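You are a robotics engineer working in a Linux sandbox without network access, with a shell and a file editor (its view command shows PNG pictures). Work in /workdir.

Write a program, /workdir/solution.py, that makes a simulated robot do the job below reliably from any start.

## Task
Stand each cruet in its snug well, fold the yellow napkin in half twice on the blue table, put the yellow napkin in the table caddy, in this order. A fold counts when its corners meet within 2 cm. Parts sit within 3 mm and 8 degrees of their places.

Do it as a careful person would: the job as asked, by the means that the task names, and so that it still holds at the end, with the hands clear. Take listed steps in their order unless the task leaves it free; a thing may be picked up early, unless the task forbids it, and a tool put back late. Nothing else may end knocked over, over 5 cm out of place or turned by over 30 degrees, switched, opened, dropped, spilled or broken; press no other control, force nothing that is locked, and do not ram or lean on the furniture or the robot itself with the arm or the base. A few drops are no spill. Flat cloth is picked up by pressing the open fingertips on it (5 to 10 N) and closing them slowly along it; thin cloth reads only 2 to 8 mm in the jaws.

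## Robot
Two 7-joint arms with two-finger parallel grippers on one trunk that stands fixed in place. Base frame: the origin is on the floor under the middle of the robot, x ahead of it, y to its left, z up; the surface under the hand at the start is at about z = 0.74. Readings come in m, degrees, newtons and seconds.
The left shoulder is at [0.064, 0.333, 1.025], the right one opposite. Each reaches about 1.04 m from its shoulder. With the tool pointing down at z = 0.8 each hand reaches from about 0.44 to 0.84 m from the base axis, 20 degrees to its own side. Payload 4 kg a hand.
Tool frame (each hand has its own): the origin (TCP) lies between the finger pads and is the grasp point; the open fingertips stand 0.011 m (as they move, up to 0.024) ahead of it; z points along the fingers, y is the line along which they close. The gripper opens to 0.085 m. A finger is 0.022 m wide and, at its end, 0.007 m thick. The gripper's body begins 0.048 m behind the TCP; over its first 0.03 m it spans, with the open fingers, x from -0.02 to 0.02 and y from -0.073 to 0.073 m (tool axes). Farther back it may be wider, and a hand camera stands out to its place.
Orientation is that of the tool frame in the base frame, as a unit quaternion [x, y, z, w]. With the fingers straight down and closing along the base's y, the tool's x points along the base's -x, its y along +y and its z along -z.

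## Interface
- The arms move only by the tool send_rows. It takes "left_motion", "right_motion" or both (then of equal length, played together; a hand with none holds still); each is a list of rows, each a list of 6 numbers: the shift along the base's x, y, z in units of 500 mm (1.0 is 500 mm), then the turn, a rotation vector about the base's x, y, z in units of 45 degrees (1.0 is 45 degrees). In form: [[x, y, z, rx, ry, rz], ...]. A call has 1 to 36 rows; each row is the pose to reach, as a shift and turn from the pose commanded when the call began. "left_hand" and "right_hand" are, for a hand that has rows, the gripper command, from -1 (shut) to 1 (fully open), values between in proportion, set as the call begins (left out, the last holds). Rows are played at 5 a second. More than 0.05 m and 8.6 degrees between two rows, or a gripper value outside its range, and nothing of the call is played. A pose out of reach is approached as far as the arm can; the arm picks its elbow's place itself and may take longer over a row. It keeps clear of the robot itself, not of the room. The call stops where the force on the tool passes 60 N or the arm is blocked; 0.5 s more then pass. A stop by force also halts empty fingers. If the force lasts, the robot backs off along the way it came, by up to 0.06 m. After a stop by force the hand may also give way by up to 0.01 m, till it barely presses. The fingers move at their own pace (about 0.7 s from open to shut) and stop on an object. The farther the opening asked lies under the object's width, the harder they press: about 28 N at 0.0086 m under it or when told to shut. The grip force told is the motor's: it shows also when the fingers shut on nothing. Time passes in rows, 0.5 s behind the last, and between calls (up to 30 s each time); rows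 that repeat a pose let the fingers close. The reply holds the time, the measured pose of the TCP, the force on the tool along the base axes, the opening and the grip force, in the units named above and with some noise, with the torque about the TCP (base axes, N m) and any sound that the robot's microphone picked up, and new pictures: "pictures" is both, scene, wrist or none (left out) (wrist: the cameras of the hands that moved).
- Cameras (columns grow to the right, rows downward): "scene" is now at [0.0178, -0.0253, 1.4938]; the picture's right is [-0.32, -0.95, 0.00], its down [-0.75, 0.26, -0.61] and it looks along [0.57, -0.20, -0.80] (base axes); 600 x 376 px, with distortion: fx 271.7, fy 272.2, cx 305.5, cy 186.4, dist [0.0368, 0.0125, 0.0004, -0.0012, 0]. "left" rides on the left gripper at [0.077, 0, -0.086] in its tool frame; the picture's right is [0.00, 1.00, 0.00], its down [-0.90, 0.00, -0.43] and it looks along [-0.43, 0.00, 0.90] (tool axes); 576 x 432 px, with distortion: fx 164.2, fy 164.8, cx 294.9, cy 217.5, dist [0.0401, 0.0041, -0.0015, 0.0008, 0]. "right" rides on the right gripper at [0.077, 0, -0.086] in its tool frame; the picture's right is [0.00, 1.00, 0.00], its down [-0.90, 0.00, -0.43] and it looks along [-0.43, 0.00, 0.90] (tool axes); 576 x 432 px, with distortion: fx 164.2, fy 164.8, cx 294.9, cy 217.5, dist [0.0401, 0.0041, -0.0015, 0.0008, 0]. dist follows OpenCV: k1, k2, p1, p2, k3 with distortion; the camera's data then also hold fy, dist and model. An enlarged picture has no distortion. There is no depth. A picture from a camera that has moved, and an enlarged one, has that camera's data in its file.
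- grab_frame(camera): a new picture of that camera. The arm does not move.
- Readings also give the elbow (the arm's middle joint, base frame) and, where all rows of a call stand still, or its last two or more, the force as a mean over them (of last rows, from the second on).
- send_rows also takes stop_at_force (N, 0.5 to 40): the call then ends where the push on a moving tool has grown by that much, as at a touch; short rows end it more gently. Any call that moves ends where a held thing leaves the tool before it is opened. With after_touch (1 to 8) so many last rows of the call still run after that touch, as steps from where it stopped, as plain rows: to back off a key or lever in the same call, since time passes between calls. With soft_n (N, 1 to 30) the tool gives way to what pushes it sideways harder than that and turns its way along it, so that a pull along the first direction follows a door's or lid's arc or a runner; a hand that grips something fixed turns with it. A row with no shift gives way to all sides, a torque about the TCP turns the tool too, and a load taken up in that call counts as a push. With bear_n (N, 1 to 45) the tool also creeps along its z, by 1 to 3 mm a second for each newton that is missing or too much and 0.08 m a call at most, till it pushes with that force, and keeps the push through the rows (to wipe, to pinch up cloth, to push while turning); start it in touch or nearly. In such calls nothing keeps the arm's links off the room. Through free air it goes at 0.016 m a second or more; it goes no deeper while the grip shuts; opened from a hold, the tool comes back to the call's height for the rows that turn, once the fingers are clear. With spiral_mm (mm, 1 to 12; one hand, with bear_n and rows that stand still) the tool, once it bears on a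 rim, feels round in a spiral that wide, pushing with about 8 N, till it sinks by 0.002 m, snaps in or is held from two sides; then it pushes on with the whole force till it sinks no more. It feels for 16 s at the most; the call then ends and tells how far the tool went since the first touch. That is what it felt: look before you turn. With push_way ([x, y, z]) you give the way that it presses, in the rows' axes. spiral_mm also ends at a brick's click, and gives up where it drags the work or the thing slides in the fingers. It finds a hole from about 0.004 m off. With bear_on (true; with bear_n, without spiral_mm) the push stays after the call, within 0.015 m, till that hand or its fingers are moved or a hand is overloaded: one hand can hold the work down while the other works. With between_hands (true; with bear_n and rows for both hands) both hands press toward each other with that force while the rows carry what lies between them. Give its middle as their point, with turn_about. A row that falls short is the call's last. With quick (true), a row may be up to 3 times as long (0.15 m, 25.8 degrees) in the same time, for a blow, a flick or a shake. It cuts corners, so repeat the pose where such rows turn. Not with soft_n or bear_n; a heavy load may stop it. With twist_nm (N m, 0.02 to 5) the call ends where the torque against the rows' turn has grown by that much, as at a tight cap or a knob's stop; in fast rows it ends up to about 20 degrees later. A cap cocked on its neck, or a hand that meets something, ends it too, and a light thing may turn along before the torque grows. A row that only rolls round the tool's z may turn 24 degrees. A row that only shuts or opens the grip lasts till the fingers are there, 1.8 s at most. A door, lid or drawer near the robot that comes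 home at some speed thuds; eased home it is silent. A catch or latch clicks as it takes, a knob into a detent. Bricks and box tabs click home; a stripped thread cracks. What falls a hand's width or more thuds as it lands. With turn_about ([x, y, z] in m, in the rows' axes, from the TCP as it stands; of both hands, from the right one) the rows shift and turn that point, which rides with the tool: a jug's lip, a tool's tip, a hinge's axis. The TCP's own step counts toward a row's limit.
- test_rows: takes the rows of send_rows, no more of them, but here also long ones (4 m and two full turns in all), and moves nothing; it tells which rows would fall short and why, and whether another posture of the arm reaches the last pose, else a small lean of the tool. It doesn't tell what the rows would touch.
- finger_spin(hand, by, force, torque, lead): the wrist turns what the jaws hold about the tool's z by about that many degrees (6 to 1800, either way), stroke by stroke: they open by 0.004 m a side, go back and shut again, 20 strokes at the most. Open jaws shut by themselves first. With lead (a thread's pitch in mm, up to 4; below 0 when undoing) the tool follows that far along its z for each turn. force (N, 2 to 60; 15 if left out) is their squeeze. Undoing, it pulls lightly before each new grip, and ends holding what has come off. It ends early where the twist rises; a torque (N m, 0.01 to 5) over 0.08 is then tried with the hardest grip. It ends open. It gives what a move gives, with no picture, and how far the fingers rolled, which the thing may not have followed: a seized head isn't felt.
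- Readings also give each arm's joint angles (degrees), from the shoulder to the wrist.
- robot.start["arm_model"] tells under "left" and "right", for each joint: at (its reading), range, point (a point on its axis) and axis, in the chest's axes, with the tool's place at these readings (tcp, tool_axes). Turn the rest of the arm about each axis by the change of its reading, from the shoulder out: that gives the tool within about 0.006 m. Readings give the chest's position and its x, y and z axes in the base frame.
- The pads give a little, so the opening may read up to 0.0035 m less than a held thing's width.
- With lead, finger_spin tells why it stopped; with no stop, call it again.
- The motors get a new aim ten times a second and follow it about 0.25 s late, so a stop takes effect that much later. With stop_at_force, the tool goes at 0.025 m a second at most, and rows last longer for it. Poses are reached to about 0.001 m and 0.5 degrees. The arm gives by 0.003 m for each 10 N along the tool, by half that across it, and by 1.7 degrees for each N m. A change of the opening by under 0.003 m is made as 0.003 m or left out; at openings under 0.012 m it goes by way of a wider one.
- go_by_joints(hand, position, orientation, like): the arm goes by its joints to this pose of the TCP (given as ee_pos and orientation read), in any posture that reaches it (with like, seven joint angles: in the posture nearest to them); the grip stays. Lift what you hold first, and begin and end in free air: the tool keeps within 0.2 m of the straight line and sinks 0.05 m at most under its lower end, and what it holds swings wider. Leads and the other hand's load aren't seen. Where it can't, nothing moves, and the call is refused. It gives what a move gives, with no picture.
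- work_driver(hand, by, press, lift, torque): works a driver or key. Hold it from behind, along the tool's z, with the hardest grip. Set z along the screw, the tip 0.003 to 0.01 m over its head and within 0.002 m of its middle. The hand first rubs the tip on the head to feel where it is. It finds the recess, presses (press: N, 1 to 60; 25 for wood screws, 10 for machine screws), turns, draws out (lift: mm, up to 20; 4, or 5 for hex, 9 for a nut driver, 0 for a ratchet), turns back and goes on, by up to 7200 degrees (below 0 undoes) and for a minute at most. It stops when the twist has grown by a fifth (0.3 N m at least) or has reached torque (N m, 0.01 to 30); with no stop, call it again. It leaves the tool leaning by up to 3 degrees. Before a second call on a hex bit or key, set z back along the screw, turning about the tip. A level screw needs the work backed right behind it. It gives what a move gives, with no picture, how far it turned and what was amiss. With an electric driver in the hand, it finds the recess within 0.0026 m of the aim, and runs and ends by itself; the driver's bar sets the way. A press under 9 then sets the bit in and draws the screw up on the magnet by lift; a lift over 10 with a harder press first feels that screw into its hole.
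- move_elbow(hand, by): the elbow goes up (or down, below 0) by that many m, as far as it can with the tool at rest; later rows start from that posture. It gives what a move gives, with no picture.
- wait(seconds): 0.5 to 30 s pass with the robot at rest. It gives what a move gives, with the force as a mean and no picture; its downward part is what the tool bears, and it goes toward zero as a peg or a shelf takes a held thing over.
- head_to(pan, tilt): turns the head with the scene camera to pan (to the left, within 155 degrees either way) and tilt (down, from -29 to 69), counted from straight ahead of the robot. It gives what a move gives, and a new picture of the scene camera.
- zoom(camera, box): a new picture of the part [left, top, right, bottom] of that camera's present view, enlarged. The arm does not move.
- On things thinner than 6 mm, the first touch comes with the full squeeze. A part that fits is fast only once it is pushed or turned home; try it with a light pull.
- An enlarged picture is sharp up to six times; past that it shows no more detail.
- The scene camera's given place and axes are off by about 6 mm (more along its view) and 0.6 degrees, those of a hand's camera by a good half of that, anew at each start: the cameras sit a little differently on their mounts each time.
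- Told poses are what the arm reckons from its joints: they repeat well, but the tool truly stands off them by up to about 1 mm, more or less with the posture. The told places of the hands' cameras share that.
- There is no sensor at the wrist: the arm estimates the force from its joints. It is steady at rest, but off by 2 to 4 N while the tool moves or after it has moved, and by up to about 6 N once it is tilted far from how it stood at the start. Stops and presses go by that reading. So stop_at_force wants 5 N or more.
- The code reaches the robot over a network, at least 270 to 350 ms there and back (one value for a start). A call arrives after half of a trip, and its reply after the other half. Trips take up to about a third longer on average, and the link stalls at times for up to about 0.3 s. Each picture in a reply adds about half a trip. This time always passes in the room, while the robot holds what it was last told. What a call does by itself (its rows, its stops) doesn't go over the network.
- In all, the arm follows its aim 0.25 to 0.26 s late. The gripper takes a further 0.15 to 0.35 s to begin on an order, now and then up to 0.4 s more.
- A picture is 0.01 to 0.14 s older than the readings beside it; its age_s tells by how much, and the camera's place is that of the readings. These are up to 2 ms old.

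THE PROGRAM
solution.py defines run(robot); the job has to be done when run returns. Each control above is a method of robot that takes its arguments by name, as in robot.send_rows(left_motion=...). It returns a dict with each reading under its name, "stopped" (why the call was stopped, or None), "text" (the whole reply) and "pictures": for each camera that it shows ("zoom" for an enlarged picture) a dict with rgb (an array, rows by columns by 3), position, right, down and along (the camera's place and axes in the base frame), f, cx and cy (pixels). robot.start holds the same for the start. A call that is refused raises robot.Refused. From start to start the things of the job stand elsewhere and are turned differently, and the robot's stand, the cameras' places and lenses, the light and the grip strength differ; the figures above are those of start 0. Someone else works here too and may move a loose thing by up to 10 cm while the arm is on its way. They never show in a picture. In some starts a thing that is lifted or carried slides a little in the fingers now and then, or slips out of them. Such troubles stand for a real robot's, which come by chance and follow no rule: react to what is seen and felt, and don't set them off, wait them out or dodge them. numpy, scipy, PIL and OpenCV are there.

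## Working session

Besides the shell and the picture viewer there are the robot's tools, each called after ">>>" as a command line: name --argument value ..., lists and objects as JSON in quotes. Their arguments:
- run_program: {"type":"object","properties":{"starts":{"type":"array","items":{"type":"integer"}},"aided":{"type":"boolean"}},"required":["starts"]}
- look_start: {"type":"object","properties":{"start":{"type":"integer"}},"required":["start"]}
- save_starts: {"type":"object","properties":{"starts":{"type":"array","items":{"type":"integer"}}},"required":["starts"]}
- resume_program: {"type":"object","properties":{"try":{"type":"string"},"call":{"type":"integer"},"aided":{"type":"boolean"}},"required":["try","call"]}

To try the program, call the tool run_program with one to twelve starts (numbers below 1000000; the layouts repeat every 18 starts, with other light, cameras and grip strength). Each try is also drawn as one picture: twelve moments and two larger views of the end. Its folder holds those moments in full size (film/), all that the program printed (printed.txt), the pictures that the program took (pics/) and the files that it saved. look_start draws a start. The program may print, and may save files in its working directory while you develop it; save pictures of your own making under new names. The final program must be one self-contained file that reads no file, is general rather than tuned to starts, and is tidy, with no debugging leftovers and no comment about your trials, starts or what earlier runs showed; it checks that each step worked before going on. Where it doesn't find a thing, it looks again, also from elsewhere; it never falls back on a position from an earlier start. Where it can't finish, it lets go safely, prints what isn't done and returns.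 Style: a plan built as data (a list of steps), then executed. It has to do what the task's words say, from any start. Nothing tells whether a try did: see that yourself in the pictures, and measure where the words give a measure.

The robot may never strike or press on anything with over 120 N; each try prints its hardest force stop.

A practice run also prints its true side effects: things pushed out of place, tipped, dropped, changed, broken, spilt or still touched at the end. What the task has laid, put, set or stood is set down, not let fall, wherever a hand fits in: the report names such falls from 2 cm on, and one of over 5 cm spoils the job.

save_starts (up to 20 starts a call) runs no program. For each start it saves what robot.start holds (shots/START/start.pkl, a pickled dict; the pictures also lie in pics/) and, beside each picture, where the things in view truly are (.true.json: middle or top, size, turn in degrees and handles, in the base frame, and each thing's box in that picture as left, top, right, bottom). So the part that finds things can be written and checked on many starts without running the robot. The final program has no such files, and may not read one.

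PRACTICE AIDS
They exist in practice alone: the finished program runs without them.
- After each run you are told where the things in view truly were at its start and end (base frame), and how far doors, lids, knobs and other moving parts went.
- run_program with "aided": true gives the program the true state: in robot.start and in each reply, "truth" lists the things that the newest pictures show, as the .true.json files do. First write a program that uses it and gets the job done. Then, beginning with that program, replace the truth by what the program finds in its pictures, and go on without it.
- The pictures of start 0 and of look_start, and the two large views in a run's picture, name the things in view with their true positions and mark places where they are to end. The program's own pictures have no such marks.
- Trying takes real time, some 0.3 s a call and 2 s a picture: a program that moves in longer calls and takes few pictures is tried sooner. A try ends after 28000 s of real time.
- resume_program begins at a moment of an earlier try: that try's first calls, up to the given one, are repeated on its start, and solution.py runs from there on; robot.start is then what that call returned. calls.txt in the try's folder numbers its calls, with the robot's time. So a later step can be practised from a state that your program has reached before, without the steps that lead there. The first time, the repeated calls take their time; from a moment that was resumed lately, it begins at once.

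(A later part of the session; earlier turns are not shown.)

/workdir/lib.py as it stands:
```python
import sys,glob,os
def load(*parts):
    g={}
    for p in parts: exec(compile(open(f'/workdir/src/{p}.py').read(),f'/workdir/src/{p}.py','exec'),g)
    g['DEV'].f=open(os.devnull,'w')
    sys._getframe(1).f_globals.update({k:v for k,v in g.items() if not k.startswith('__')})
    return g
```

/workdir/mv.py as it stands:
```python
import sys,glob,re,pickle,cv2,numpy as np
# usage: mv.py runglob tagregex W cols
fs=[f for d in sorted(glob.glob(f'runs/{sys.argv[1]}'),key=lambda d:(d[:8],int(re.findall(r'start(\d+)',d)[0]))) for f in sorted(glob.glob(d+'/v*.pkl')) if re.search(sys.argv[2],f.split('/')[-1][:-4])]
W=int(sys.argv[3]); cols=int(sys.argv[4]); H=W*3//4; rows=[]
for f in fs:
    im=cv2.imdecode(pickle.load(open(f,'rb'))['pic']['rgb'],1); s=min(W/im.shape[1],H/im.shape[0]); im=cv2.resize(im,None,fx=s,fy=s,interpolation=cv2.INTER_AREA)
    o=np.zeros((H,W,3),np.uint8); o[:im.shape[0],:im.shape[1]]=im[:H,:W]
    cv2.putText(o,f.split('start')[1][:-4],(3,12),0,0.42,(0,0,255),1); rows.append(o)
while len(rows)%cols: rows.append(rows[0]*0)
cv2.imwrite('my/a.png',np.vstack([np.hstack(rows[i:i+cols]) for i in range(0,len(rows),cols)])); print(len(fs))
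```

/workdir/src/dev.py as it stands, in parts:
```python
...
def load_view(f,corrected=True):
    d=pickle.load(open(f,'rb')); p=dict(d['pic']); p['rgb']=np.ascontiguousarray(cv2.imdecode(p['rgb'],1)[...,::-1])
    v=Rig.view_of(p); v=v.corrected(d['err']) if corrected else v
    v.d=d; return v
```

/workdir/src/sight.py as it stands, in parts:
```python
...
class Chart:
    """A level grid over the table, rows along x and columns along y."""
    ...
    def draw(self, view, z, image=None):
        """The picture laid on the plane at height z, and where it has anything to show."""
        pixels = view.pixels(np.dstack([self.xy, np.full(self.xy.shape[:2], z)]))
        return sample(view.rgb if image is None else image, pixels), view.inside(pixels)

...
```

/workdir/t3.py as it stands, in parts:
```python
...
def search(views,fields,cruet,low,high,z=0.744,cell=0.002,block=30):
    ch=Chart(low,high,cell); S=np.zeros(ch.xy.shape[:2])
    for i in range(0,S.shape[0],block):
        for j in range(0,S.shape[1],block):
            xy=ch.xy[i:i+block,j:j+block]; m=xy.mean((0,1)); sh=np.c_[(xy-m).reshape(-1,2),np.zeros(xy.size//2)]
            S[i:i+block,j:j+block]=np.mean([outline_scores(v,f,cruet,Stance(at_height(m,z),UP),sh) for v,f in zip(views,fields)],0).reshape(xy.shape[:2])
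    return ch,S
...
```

View /workdir/my/a.png

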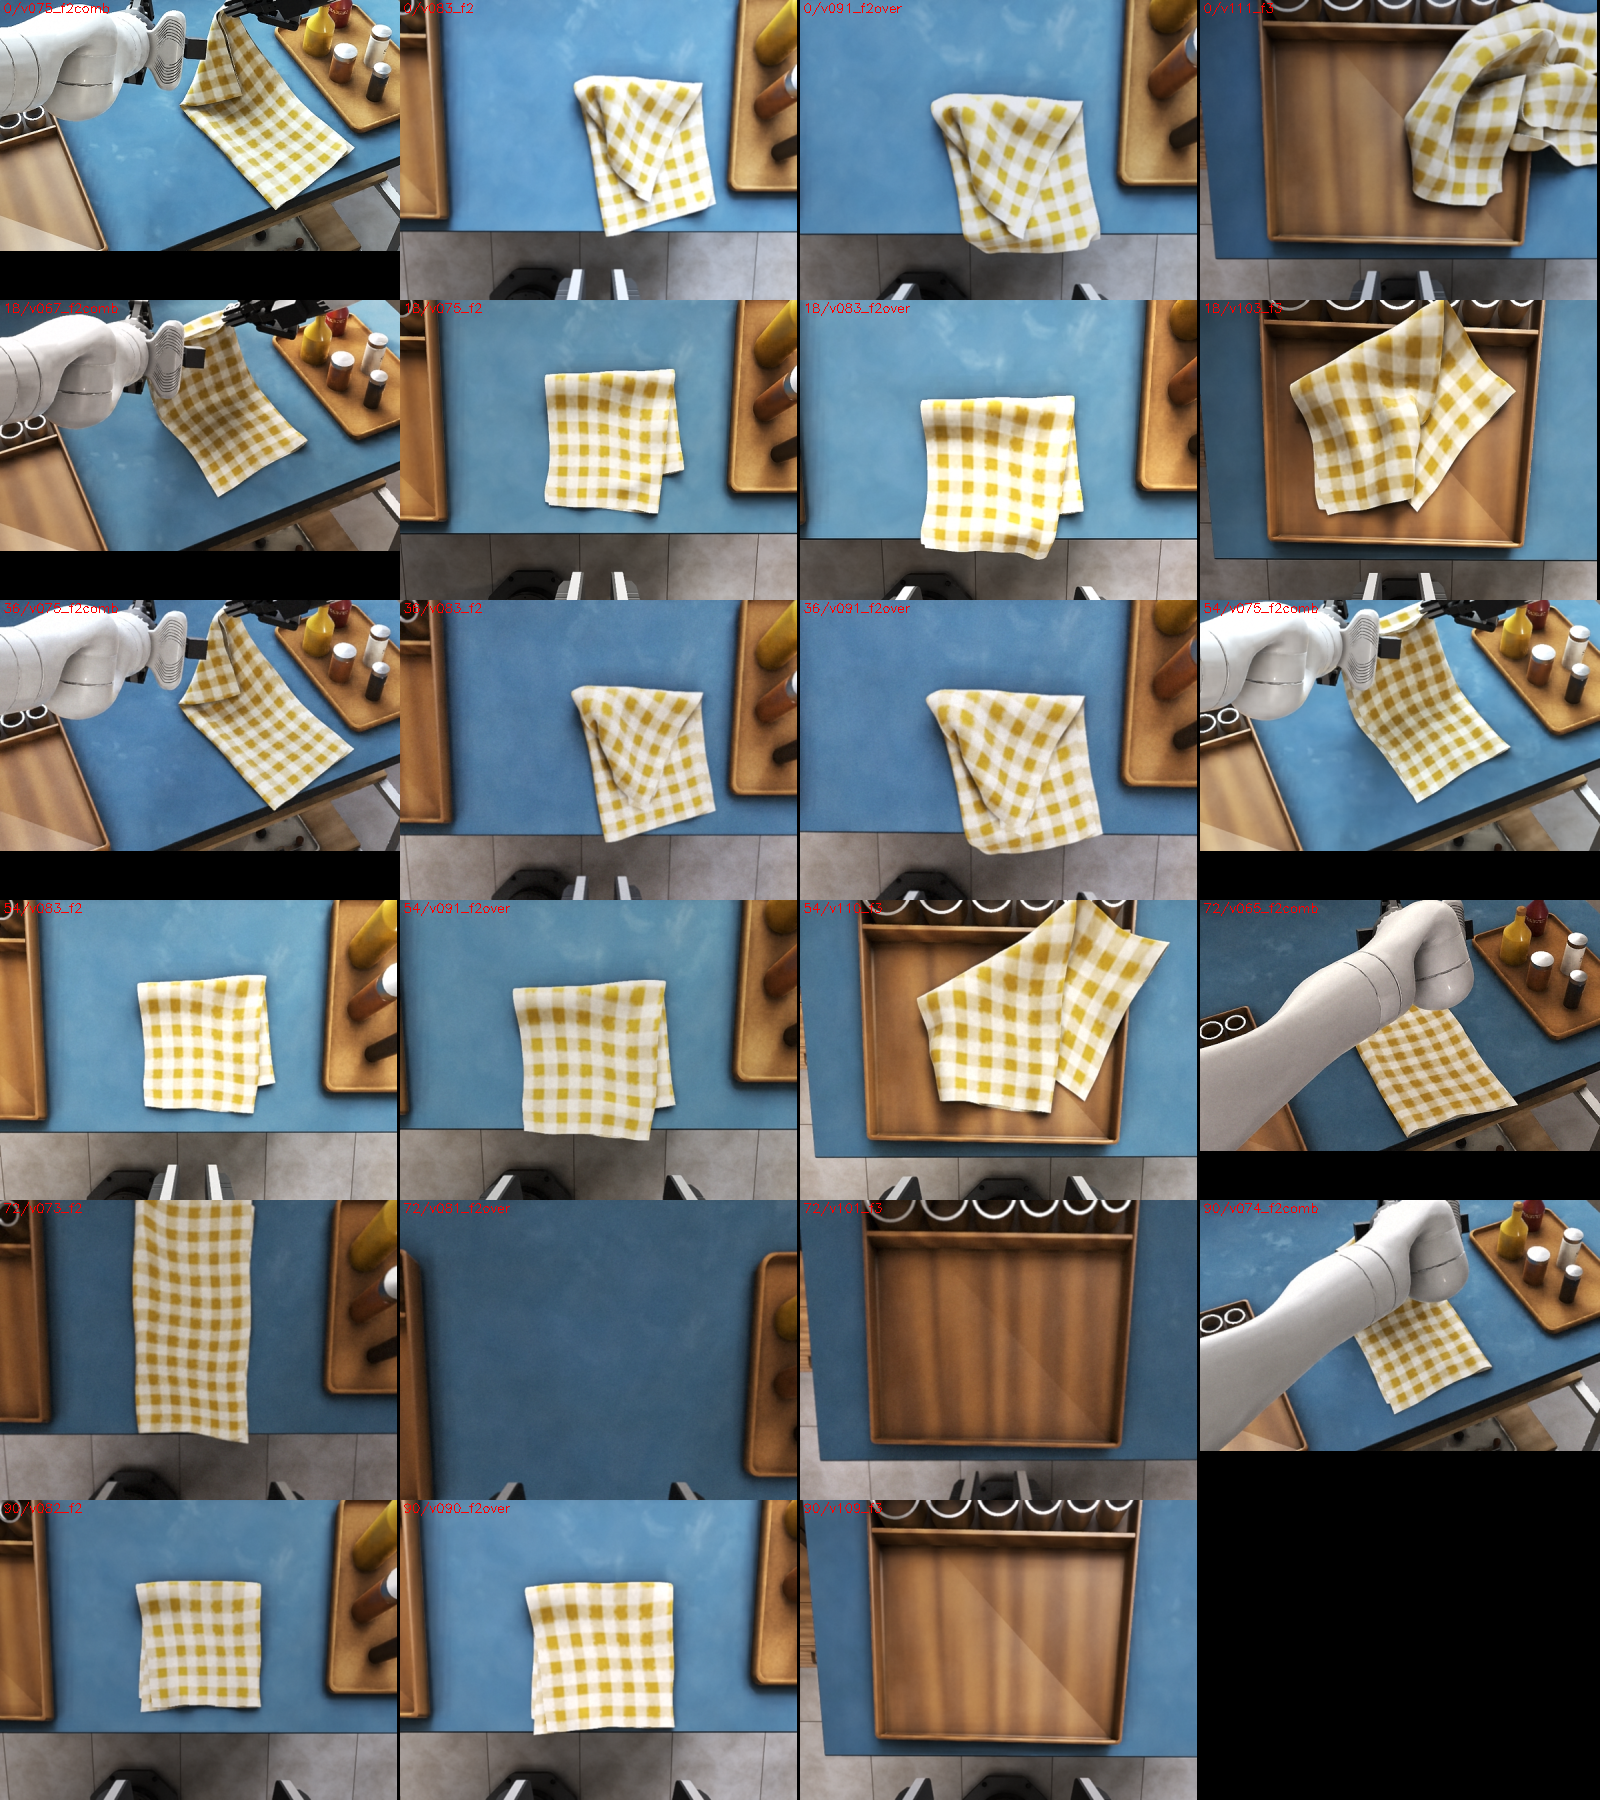

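```bash
cd /workdir; ls shots | head -40 | tr '\n' ' '; ls runs | sed 's/_start.*//' | uniq -c | tr '\n' ' '; python - <<'EOF'
import glob,pickle,cv2,numpy as np,re
best={}
for f in sorted(glob.glob('runs/*/v*_table.pkl')):
    s=int(re.findall(r'start(\d+)',f)[0]); best[s]=f
print(sorted(best))
ims=[]
for s in sorted(best):
    im=cv2.imdecode(pickle.load(open(best[s],'rb'))['pic']['rgb'],1); im=cv2.resize(im,(400,250),interpolation=cv2.INTER_AREA); cv2.putText(im,str(s),(3,14),0,0.5,(0,0,255),2); ims.append(im)
while len(ims)%4: ims.append(ims[0]*0)
cv2.imwrite('my/a.png',np.vstack([np.hstack(ims[i:i+4]) for i in range(0,len(ims),4)]))
EOF
```

```text
0 1 10 108 11 12 126 13 14 144 15 16 162 17 18 180 198 2 3 36 4 5 54 6 7 72 8 9 90       1 002       1 003       1 004       6 006       6 007       4 008       4 009       6 010       4 011       2 012      12 013       4 014       6 015       3 016       3 017       3 018       6 019       6 020       6 021       5 022       4 023       6 024       6 025 [4, 7, 19, 20, 21, 23, 24, 25, 26, 27, 28, 29, 31, 33, 35]
```

View /workdir/my/a.png

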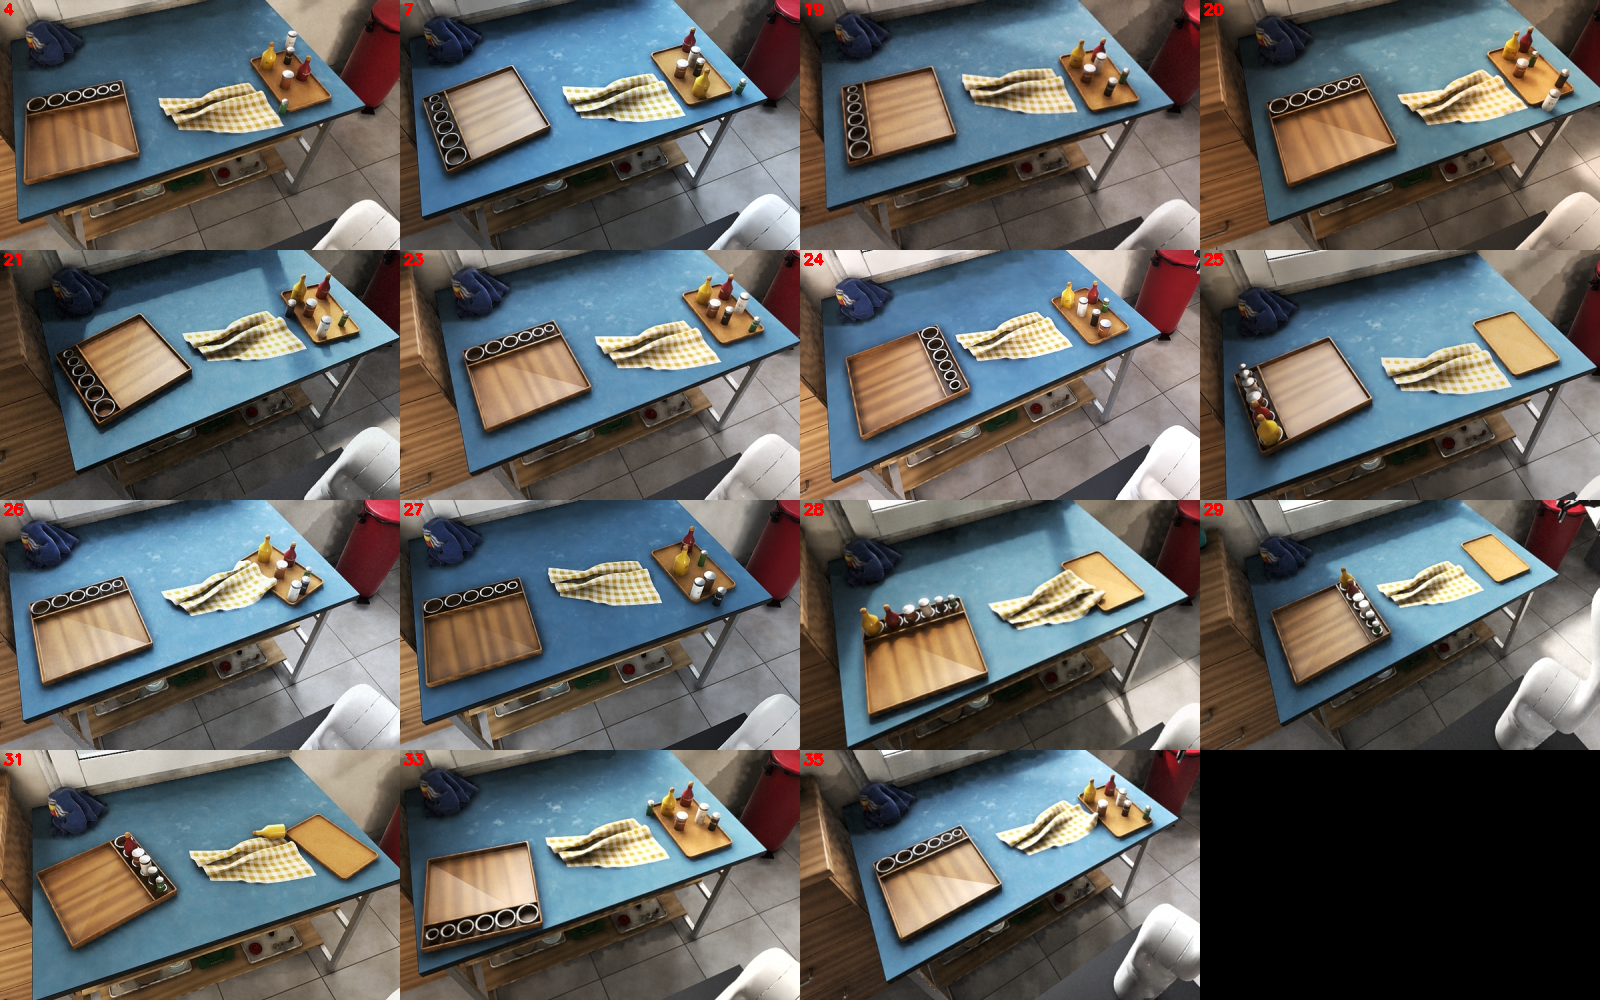

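```bash
cd /workdir; python - <<'EOF'
import glob,json
for s in range(18):
    T=json.load(open(glob.glob(f'shots/{s}/**/*scene*.true.json',recursive=True)[0]))
    T=T if isinstance(T,list) else T.get('things',T)
    for t in T:
        if t['name']=='blue table': a=(t.get('top') or t.get('centre'),t.get('yaw'),t.get('size'))
        if t['name']=='yellow napkin': c=[[round(x*1000) for x in p] for p in t['own_corners']]
    print(s,a,c)
EOF
cat > src/seen.py <<'EOF'


# ---------------------------------------------------------------- the napkin

def disc(radius):
    size = 2 * int(round(radius)) + 1
    return cv2.getStructuringElement(cv2.MORPH_ELLIPSE, (size, size))


def largest(mask, weights=None):
    labels, count = ndimage.label(mask)
    sizes = np.bincount(labels.ravel(), None if weights is None else weights.ravel())[1:]
    return labels == 1 + sizes.argmax() if count else mask


def napkin_mask(rgb, seen, on_table, cell):
    """Where a chart shows the napkin: its colours lie between its own white and its yellow."""
    rgb = cv2.GaussianBlur(rgb.astype(np.float32), (0, 0), 0.7) + 6
    green, blue = rgb[..., 1] / rgb[..., 0], rgb[..., 2] / rgb[..., 0]
    near = disc(0.012 / cell)
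    yellow = seen & on_table & (green > 0.72) & (green - blue > 0.3)
    pale = seen & on_table & (np.abs(green - 1) < 0.14) & (np.abs(blue - green) < 0.16) & (rgb[..., 0] > 70)
    checks = largest((cv2.dilate(yellow.astype(np.uint8), near) & cv2.dilate(pale.astype(np.uint8), near)) > 0)
    if (checks & pale).sum() * cell ** 2 < 0.002:
        return np.zeros_like(seen)
    white = np.median(rgb[checks & pale], 0)
    tone = rgb / white
    green, blue = tone[..., 1] / tone[..., 0], tone[..., 2] / tone[..., 0]
    off_line = green - 0.82 - 0.18 * np.minimum(blue, 1)
    mask = seen & (off_line > -0.07) & (blue < 1.22) & (tone[..., 0] > np.where(on_table, 0.2, 0.72))
    mask = cv2.morphologyEx(mask.astype(np.uint8), cv2.MORPH_OPEN, disc(0.004 / cell))
    mask = largest(mask, (checks & yellow).astype(float)).astype(np.uint8)
    return ndimage.binary_fill_holes(cv2.morphologyEx(mask, cv2.MORPH_CLOSE, disc(0.006 / cell)))
EOF
cat > t10.py <<'EOF'
from lib import *; load('core','dev','sight','seen')
import re,sys
fs=[f for d in sorted(glob.glob('runs/'+sys.argv[1])) for f in sorted(glob.glob(d+'/v*.pkl')) if re.search(sys.argv[2],f[:-4])][::int(sys.argv[3])][:24]
ims=[]
for f in fs:
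    v=load_view(f); s=int(re.findall(r'start(\d+)',f)[0]); E=0.398 if s%18 in(2,3,5,11,17) else 0.448
    ch=Chart((E-0.06,-0.65 if 'f3' not in f else -0.3),(E+0.44,-0.05 if 'f3' not in f else 0.3),0.001); rgb,seen=ch.draw(v,0.742)
    m=napkin_mask(rgb,seen,ch.xy[...,0]>E+0.002,ch.cell)
    im=np.ascontiguousarray(rgb[...,::-1]*seen[...,None]); cv2.drawContours(im,cv2.findContours(m.astype(np.uint8),0,1)[0],-1,(0,0,255),1)
    im=cv2.resize(im[::-1,::-1],(360,300),interpolation=cv2.INTER_AREA); cv2.putText(im,f[5:-4],(3,12),0,0.42,(0,255,0),1); ims.append(im)
while len(ims)%5: ims.append(ims[0]*0)
cv2.imwrite('my/a.png',np.vstack([np.hstack(ims[i:i+5]) for i in range(0,len(ims),5)]))
EOF
python t10.py '025*' '_(over|turned|f2over|f3)$' 2
```

```text
0 ([0.813, -0.26, 0.74], -90.0, [1.03, 0.73]) [[790, -190, 741], [648, -190, 741], [512, -480, 741], [683, -476, 741]]
1 ([0.813, -0.26, 0.74], -90.0, [1.03, 0.73]) [[786, -189, 741], [643, -189, 741], [507, -478, 741], [680, -474, 741]]
2 ([0.763, -0.36, 0.74], -90.0, [1.03, 0.73]) [[651, -274, 741], [508, -310, 741], [450, -620, 741], [617, -576, 741]]
3 ([0.763, -0.36, 0.74], -90.0, [1.03, 0.73]) [[707, -247, 741], [564, -273, 741], [477, -578, 741], [649, -547, 741]]
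4 ([0.813, -0.26, 0.74], -90.0, [1.03, 0.73]) [[703, -172, 741], [560, -191, 741], [459, -492, 741], [631, -468, 741]]
5 ([0.763, -0.36, 0.74], -90.0, [1.03, 0.73]) [[680, -286, 741], [531, -298, 741], [422, -596, 741], [593, -578, 741]]
6 ([0.813, -0.26, 0.74], -90.0, [1.03, 0.73]) [[757, -147, 741], [614, -173, 741], [527, -478, 741], [699, -447, 741]]
7 ([0.813, -0.26, 0.74], -90.0, [1.03, 0.73]) [[731, -193, 741], [584, -205, 741], [474, -503, 741], [644, -484, 741]]
8 ([0.813, -0.26, 0.74], -90.0, [1.03, 0.73]) [[714, -186, 741], [578, -238, 741], [584, -543, 747], [730, -485, 755]]
9 ([0.813, -0.26, 0.74], -90.0, [1.03, 0.73]) [[841, -173, 741], [701, -168, 741], [552, -451, 741], [723, -453, 741]]
10 ([0.813, -0.31, 0.74], -90.0, [1.03, 0.73]) [[705, -239, 742], [566, -279, 741], [564, -583, 750], [684, -545, 748]]
11 ([0.763, -0.36, 0.74], -90.0, [1.03, 0.73]) [[707, -247, 741], [564, -273, 741], [477, -578, 741], [649, -547, 741]]
12 ([0.813, -0.31, 0.74], -90.0, [1.03, 0.73]) [[757, -197, 741], [615, -223, 741], [527, -528, 741], [700, -497, 741]]
13 ([0.813, -0.26, 0.74], -90.0, [1.03, 0.73]) [[773, -203, 741], [632, -226, 741], [539, -530, 741], [710, -503, 741]]
14 ([0.813, -0.31, 0.74], -90.0, [1.03, 0.73]) [[748, -221, 741], [600, -252, 741], [534, -561, 741], [700, -521, 741]]
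15 ([0.813, -0.26, 0.74], -90.0, [1.03, 0.73]) [[757, -147, 741], [615, -173, 741], [527, -478, 741], [700, -447, 741]]
16 ([0.813, -0.26, 0.74], -90.0, [1.03, 0.73]) [[760, -193, 741], [619, -207, 741], [507, -505, 741], [681, -489, 741]]
17 ([0.763, -0.36, 0.74], -90.0, [1.03, 0.73]) [[685, -272, 742], [538, -323, 741], [554, -621, 741], [671, -573, 741]]
```

View /workdir/my/a.png

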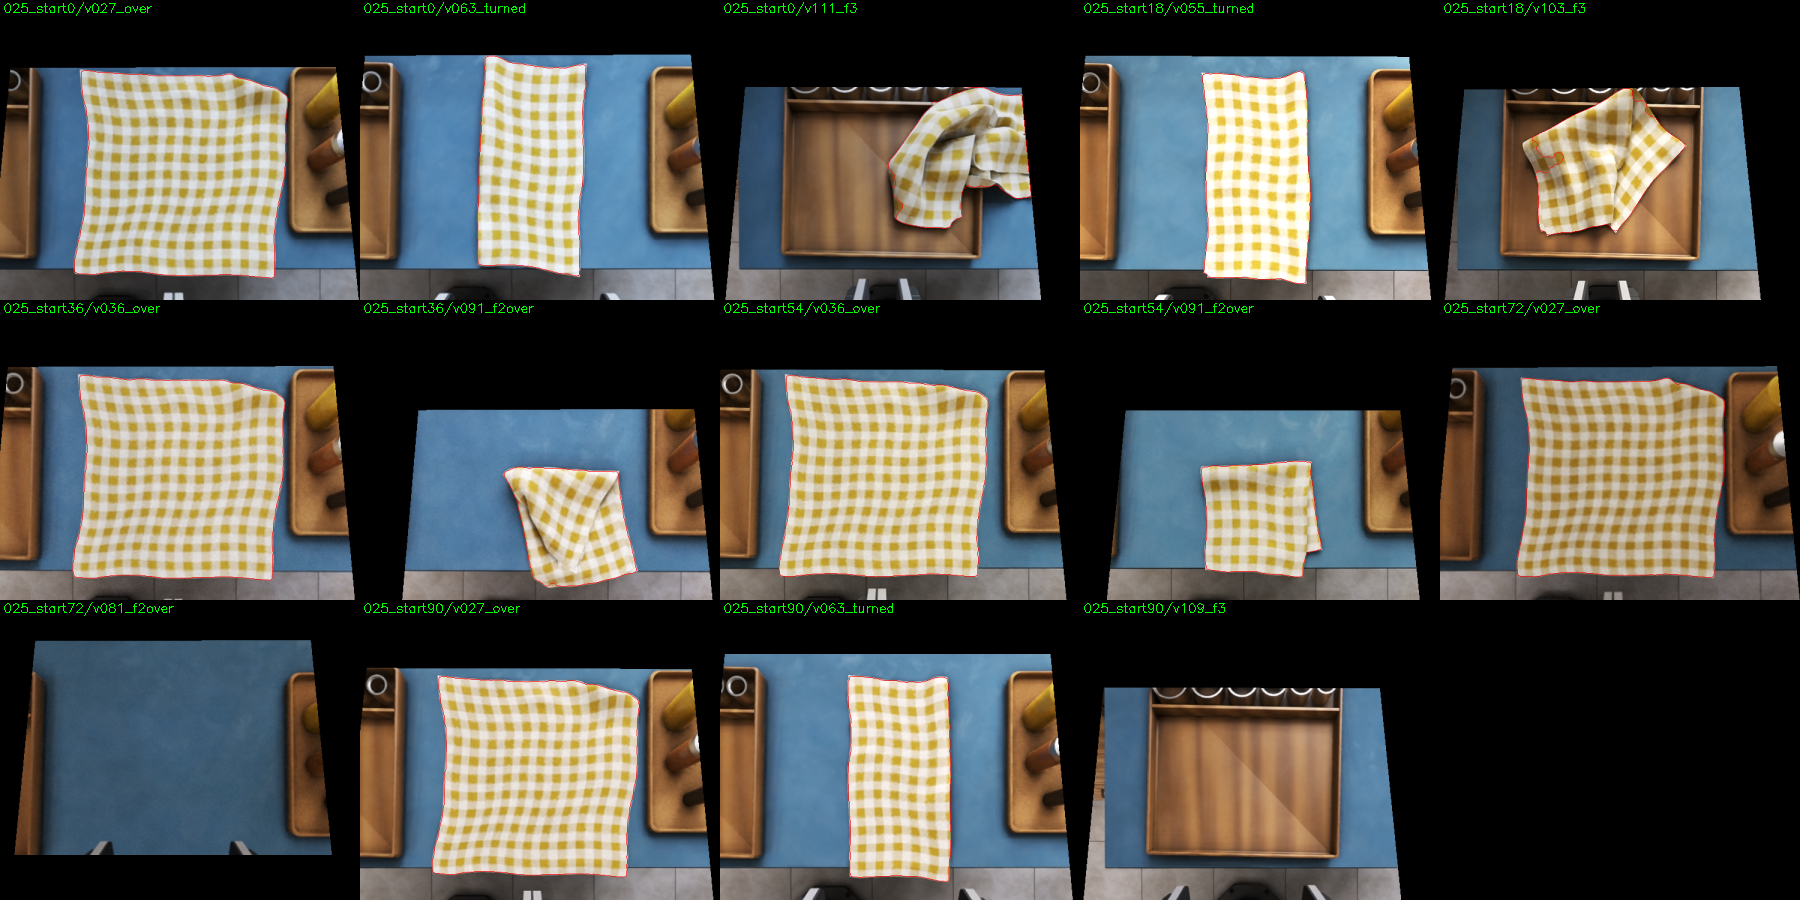

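```bash
cd /workdir; cat > t11.py <<'EOF'
from lib import *; load('core','dev','sight','seen')
import re,sys,json
best={}
for f in sorted(glob.glob('runs/*/v*_table.pkl'),key=lambda f:(f[:8],-int(re.findall(r'/v(\d+)',f)[0]))):
    s=int(re.findall(r'start(\d+)',f)[0]); best[s%18]=f
ims=[]
for L in range(18):
    if L not in best: continue
    f=best[L]; v=load_view(f); E=0.398 if L in(2,3,5,11,17) else 0.448
    ch=Chart((E-0.06,-0.7),(E+0.44,-0.1),0.001); rgb,seen=ch.draw(v,0.742)
    m=napkin_mask(rgb,seen,ch.xy[...,0]>E+0.002,ch.cell)
    im=np.ascontiguousarray(rgb[...,::-1]*seen[...,None]); cv2.drawContours(im,cv2.findContours(m.astype(np.uint8),0,1)[0],-1,(0,0,255),1)
    for t in v.d['truth']:
        if t['name']=='yellow napkin':
            for p in t['own_corners']: cv2.circle(im,tuple(((np.array(p[:2])-ch.low)/ch.cell)[::-1].astype(int).tolist()),5,(255,0,255),-1)
    im=cv2.resize(im[::-1,::-1],(450,375),interpolation=cv2.INTER_AREA); cv2.putText(im,f'L{L} '+f[5:-4],(3,12),0,0.42,(0,255,0),1); ims.append(im)
while len(ims)%4: ims.append(ims[0]*0)
cv2.imwrite('my/a.png',np.vstack([np.hstack(ims[i:i+4]) for i in range(0,len(ims),4)]))
EOF
python t11.py
```

```text
(no output)
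```

View /workdir/my/a.png

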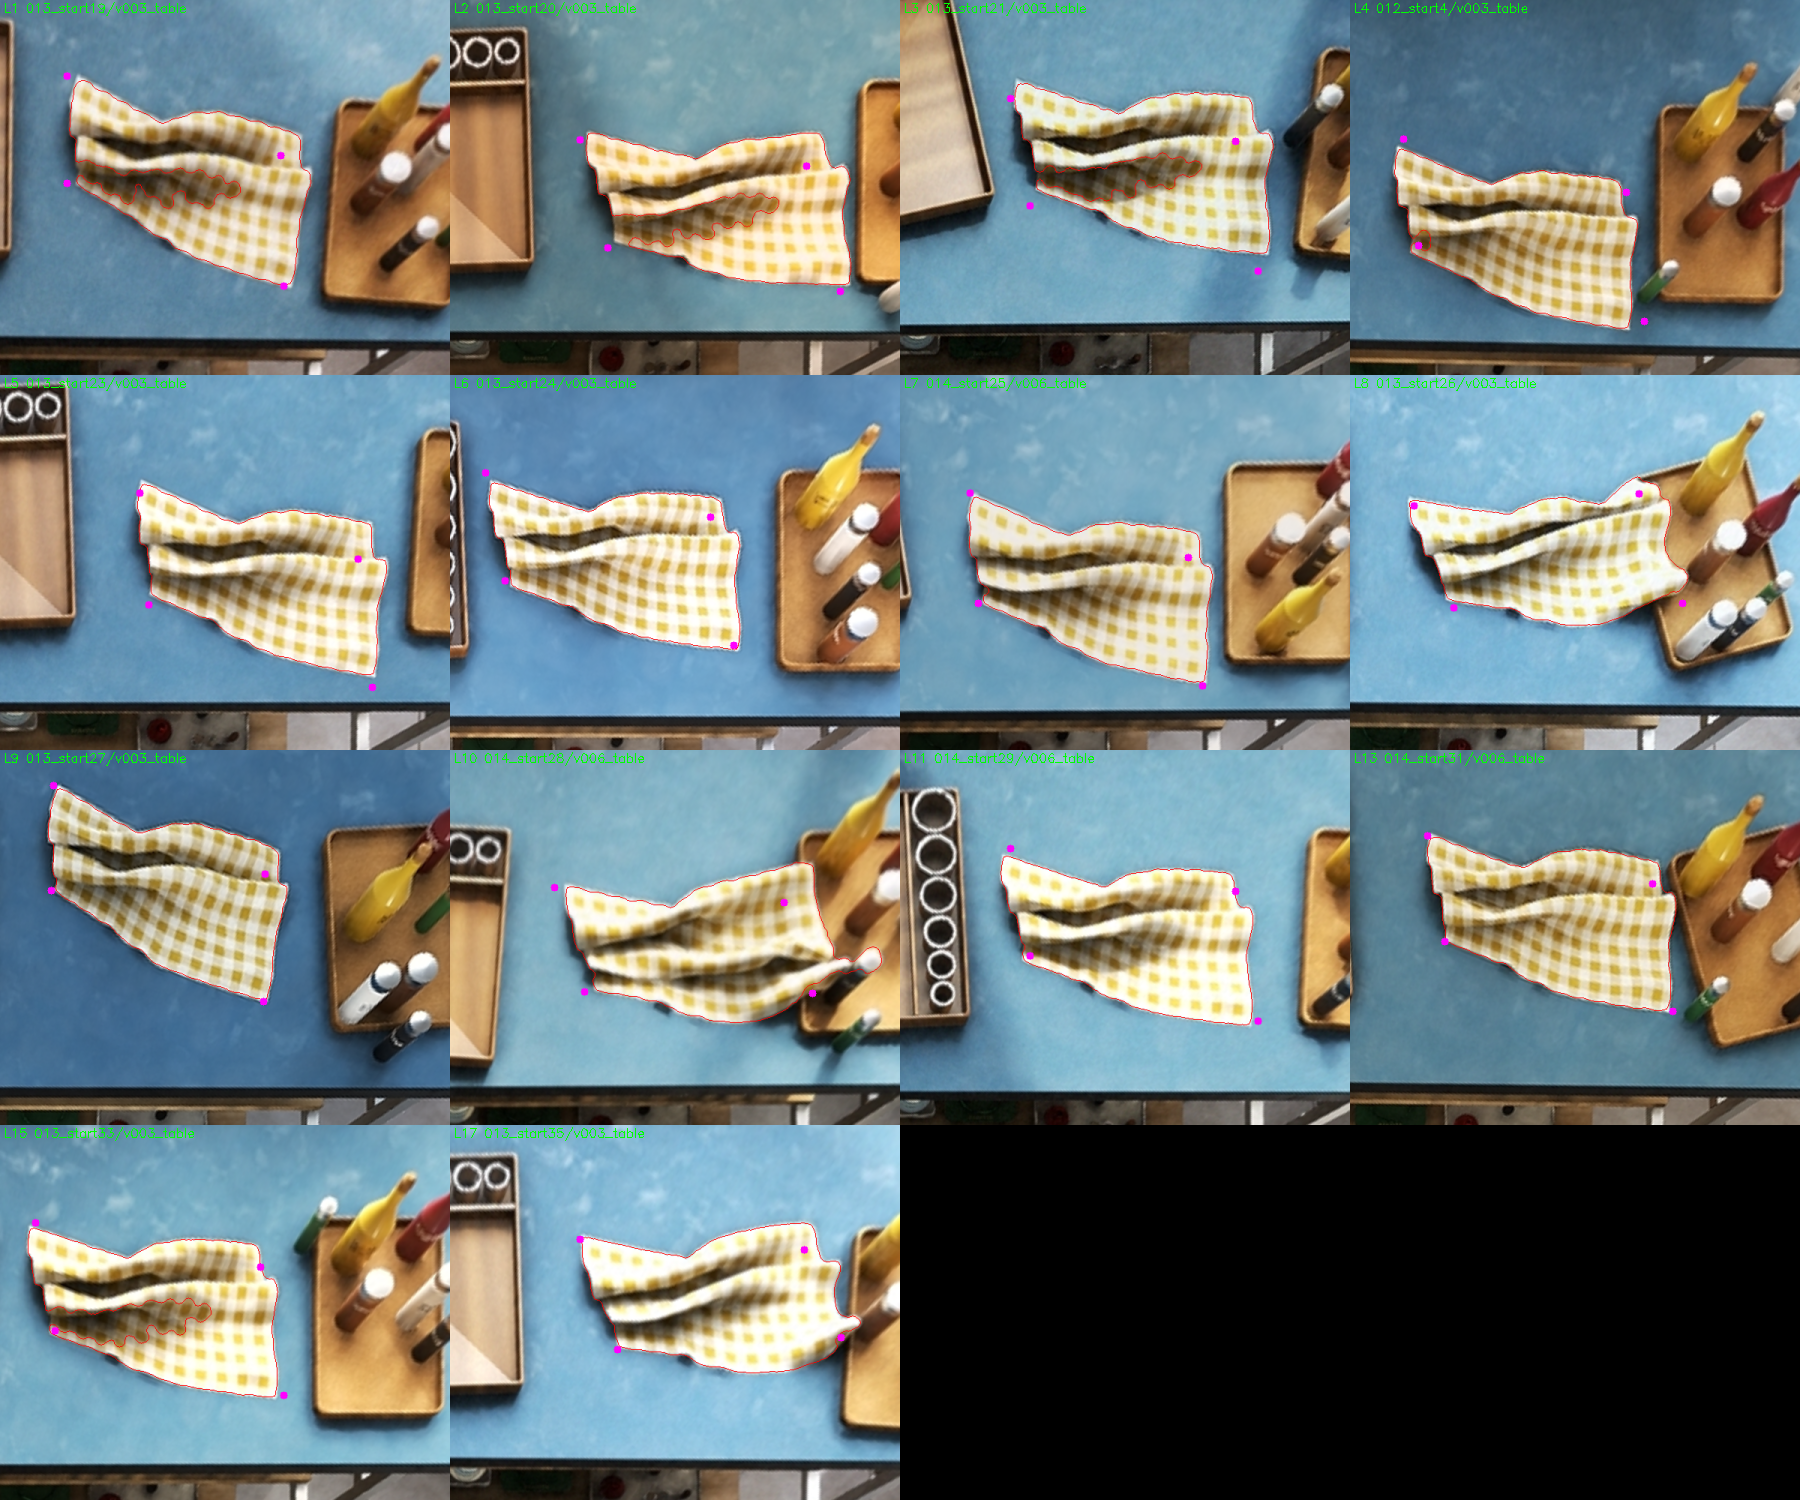

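```bash
cd /workdir; python mv.py '025_start[13]*' '_(start|d1|flat|f1hang|f1comb|f1laid|f2hang|f2laid)$' 450 4; grep -h "^NAP" runs/025_start18/log.txt | head -12 | cut -c1-200
```

```text
16
NAP start [[0.79, -0.19, 0.741], [0.648, -0.19, 0.741], [0.512, -0.48, 0.741], [0.683, -0.477, 0.741]] top 0.781 0.48
NAP d1 [[0.794, -0.174, 0.741], [0.471, -0.151, 0.741], [0.45, -0.48, 0.741], [0.664, -0.461, 0.741]] top 0.772 0.8
NAP flat [[0.792, -0.133, 0.741], [0.454, -0.15, 0.741], [0.502, -0.478, 0.741], [0.768, -0.448, 0.741]] top 0.768 0.87
NAP over [[0.766, -0.154, 0.741], [0.43, -0.14, 0.741], [0.425, -0.471, 0.74], [0.699, -0.465, 0.741]] top 0.756 0.94
NAP f1hang [[0.45, -0.154, 0.776], [0.403, -0.156, 1.107], [0.401, -0.482, 1.108], [0.42, -0.472, 0.792]] top 1.108 0.18
NAP f1comb [[0.467, -0.15, 0.741], [0.69, -0.157, 0.888], [0.689, -0.481, 0.89], [0.475, -0.474, 0.757]] top 0.89 0.72
NAP f1laid [[0.467, -0.15, 0.741], [0.481, -0.156, 0.762], [0.477, -0.482, 0.764], [0.468, -0.478, 0.749]] top 0.764 0.51
NAP f1 [[0.467, -0.15, 0.741], [0.473, -0.154, 0.742], [0.473, -0.486, 0.744], [0.467, -0.479, 0.745]] top 0.755 0.51
NAP turned [[0.762, -0.257, 0.741], [0.758, -0.263, 0.742], [0.428, -0.267, 0.743], [0.435, -0.261, 0.744]] top 0.755 0.5
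NAP f2hang [[0.422, -0.288, 0.777], [0.443, -0.286, 0.785], [0.404, -0.27, 1.106], [0.41, -0.263, 1.104]] top 1.114 0.11
NAP f2comb [[0.495, -0.294, 0.742], [0.502, -0.298, 0.741], [0.692, -0.27, 0.886], [0.698, -0.264, 0.885]] top 0.893 0.34
NAP f2laid [[0.49, -0.295, 0.741], [0.497, -0.299, 0.741], [0.487, -0.269, 0.761], [0.492, -0.263, 0.759]] top 0.768 0.29
```

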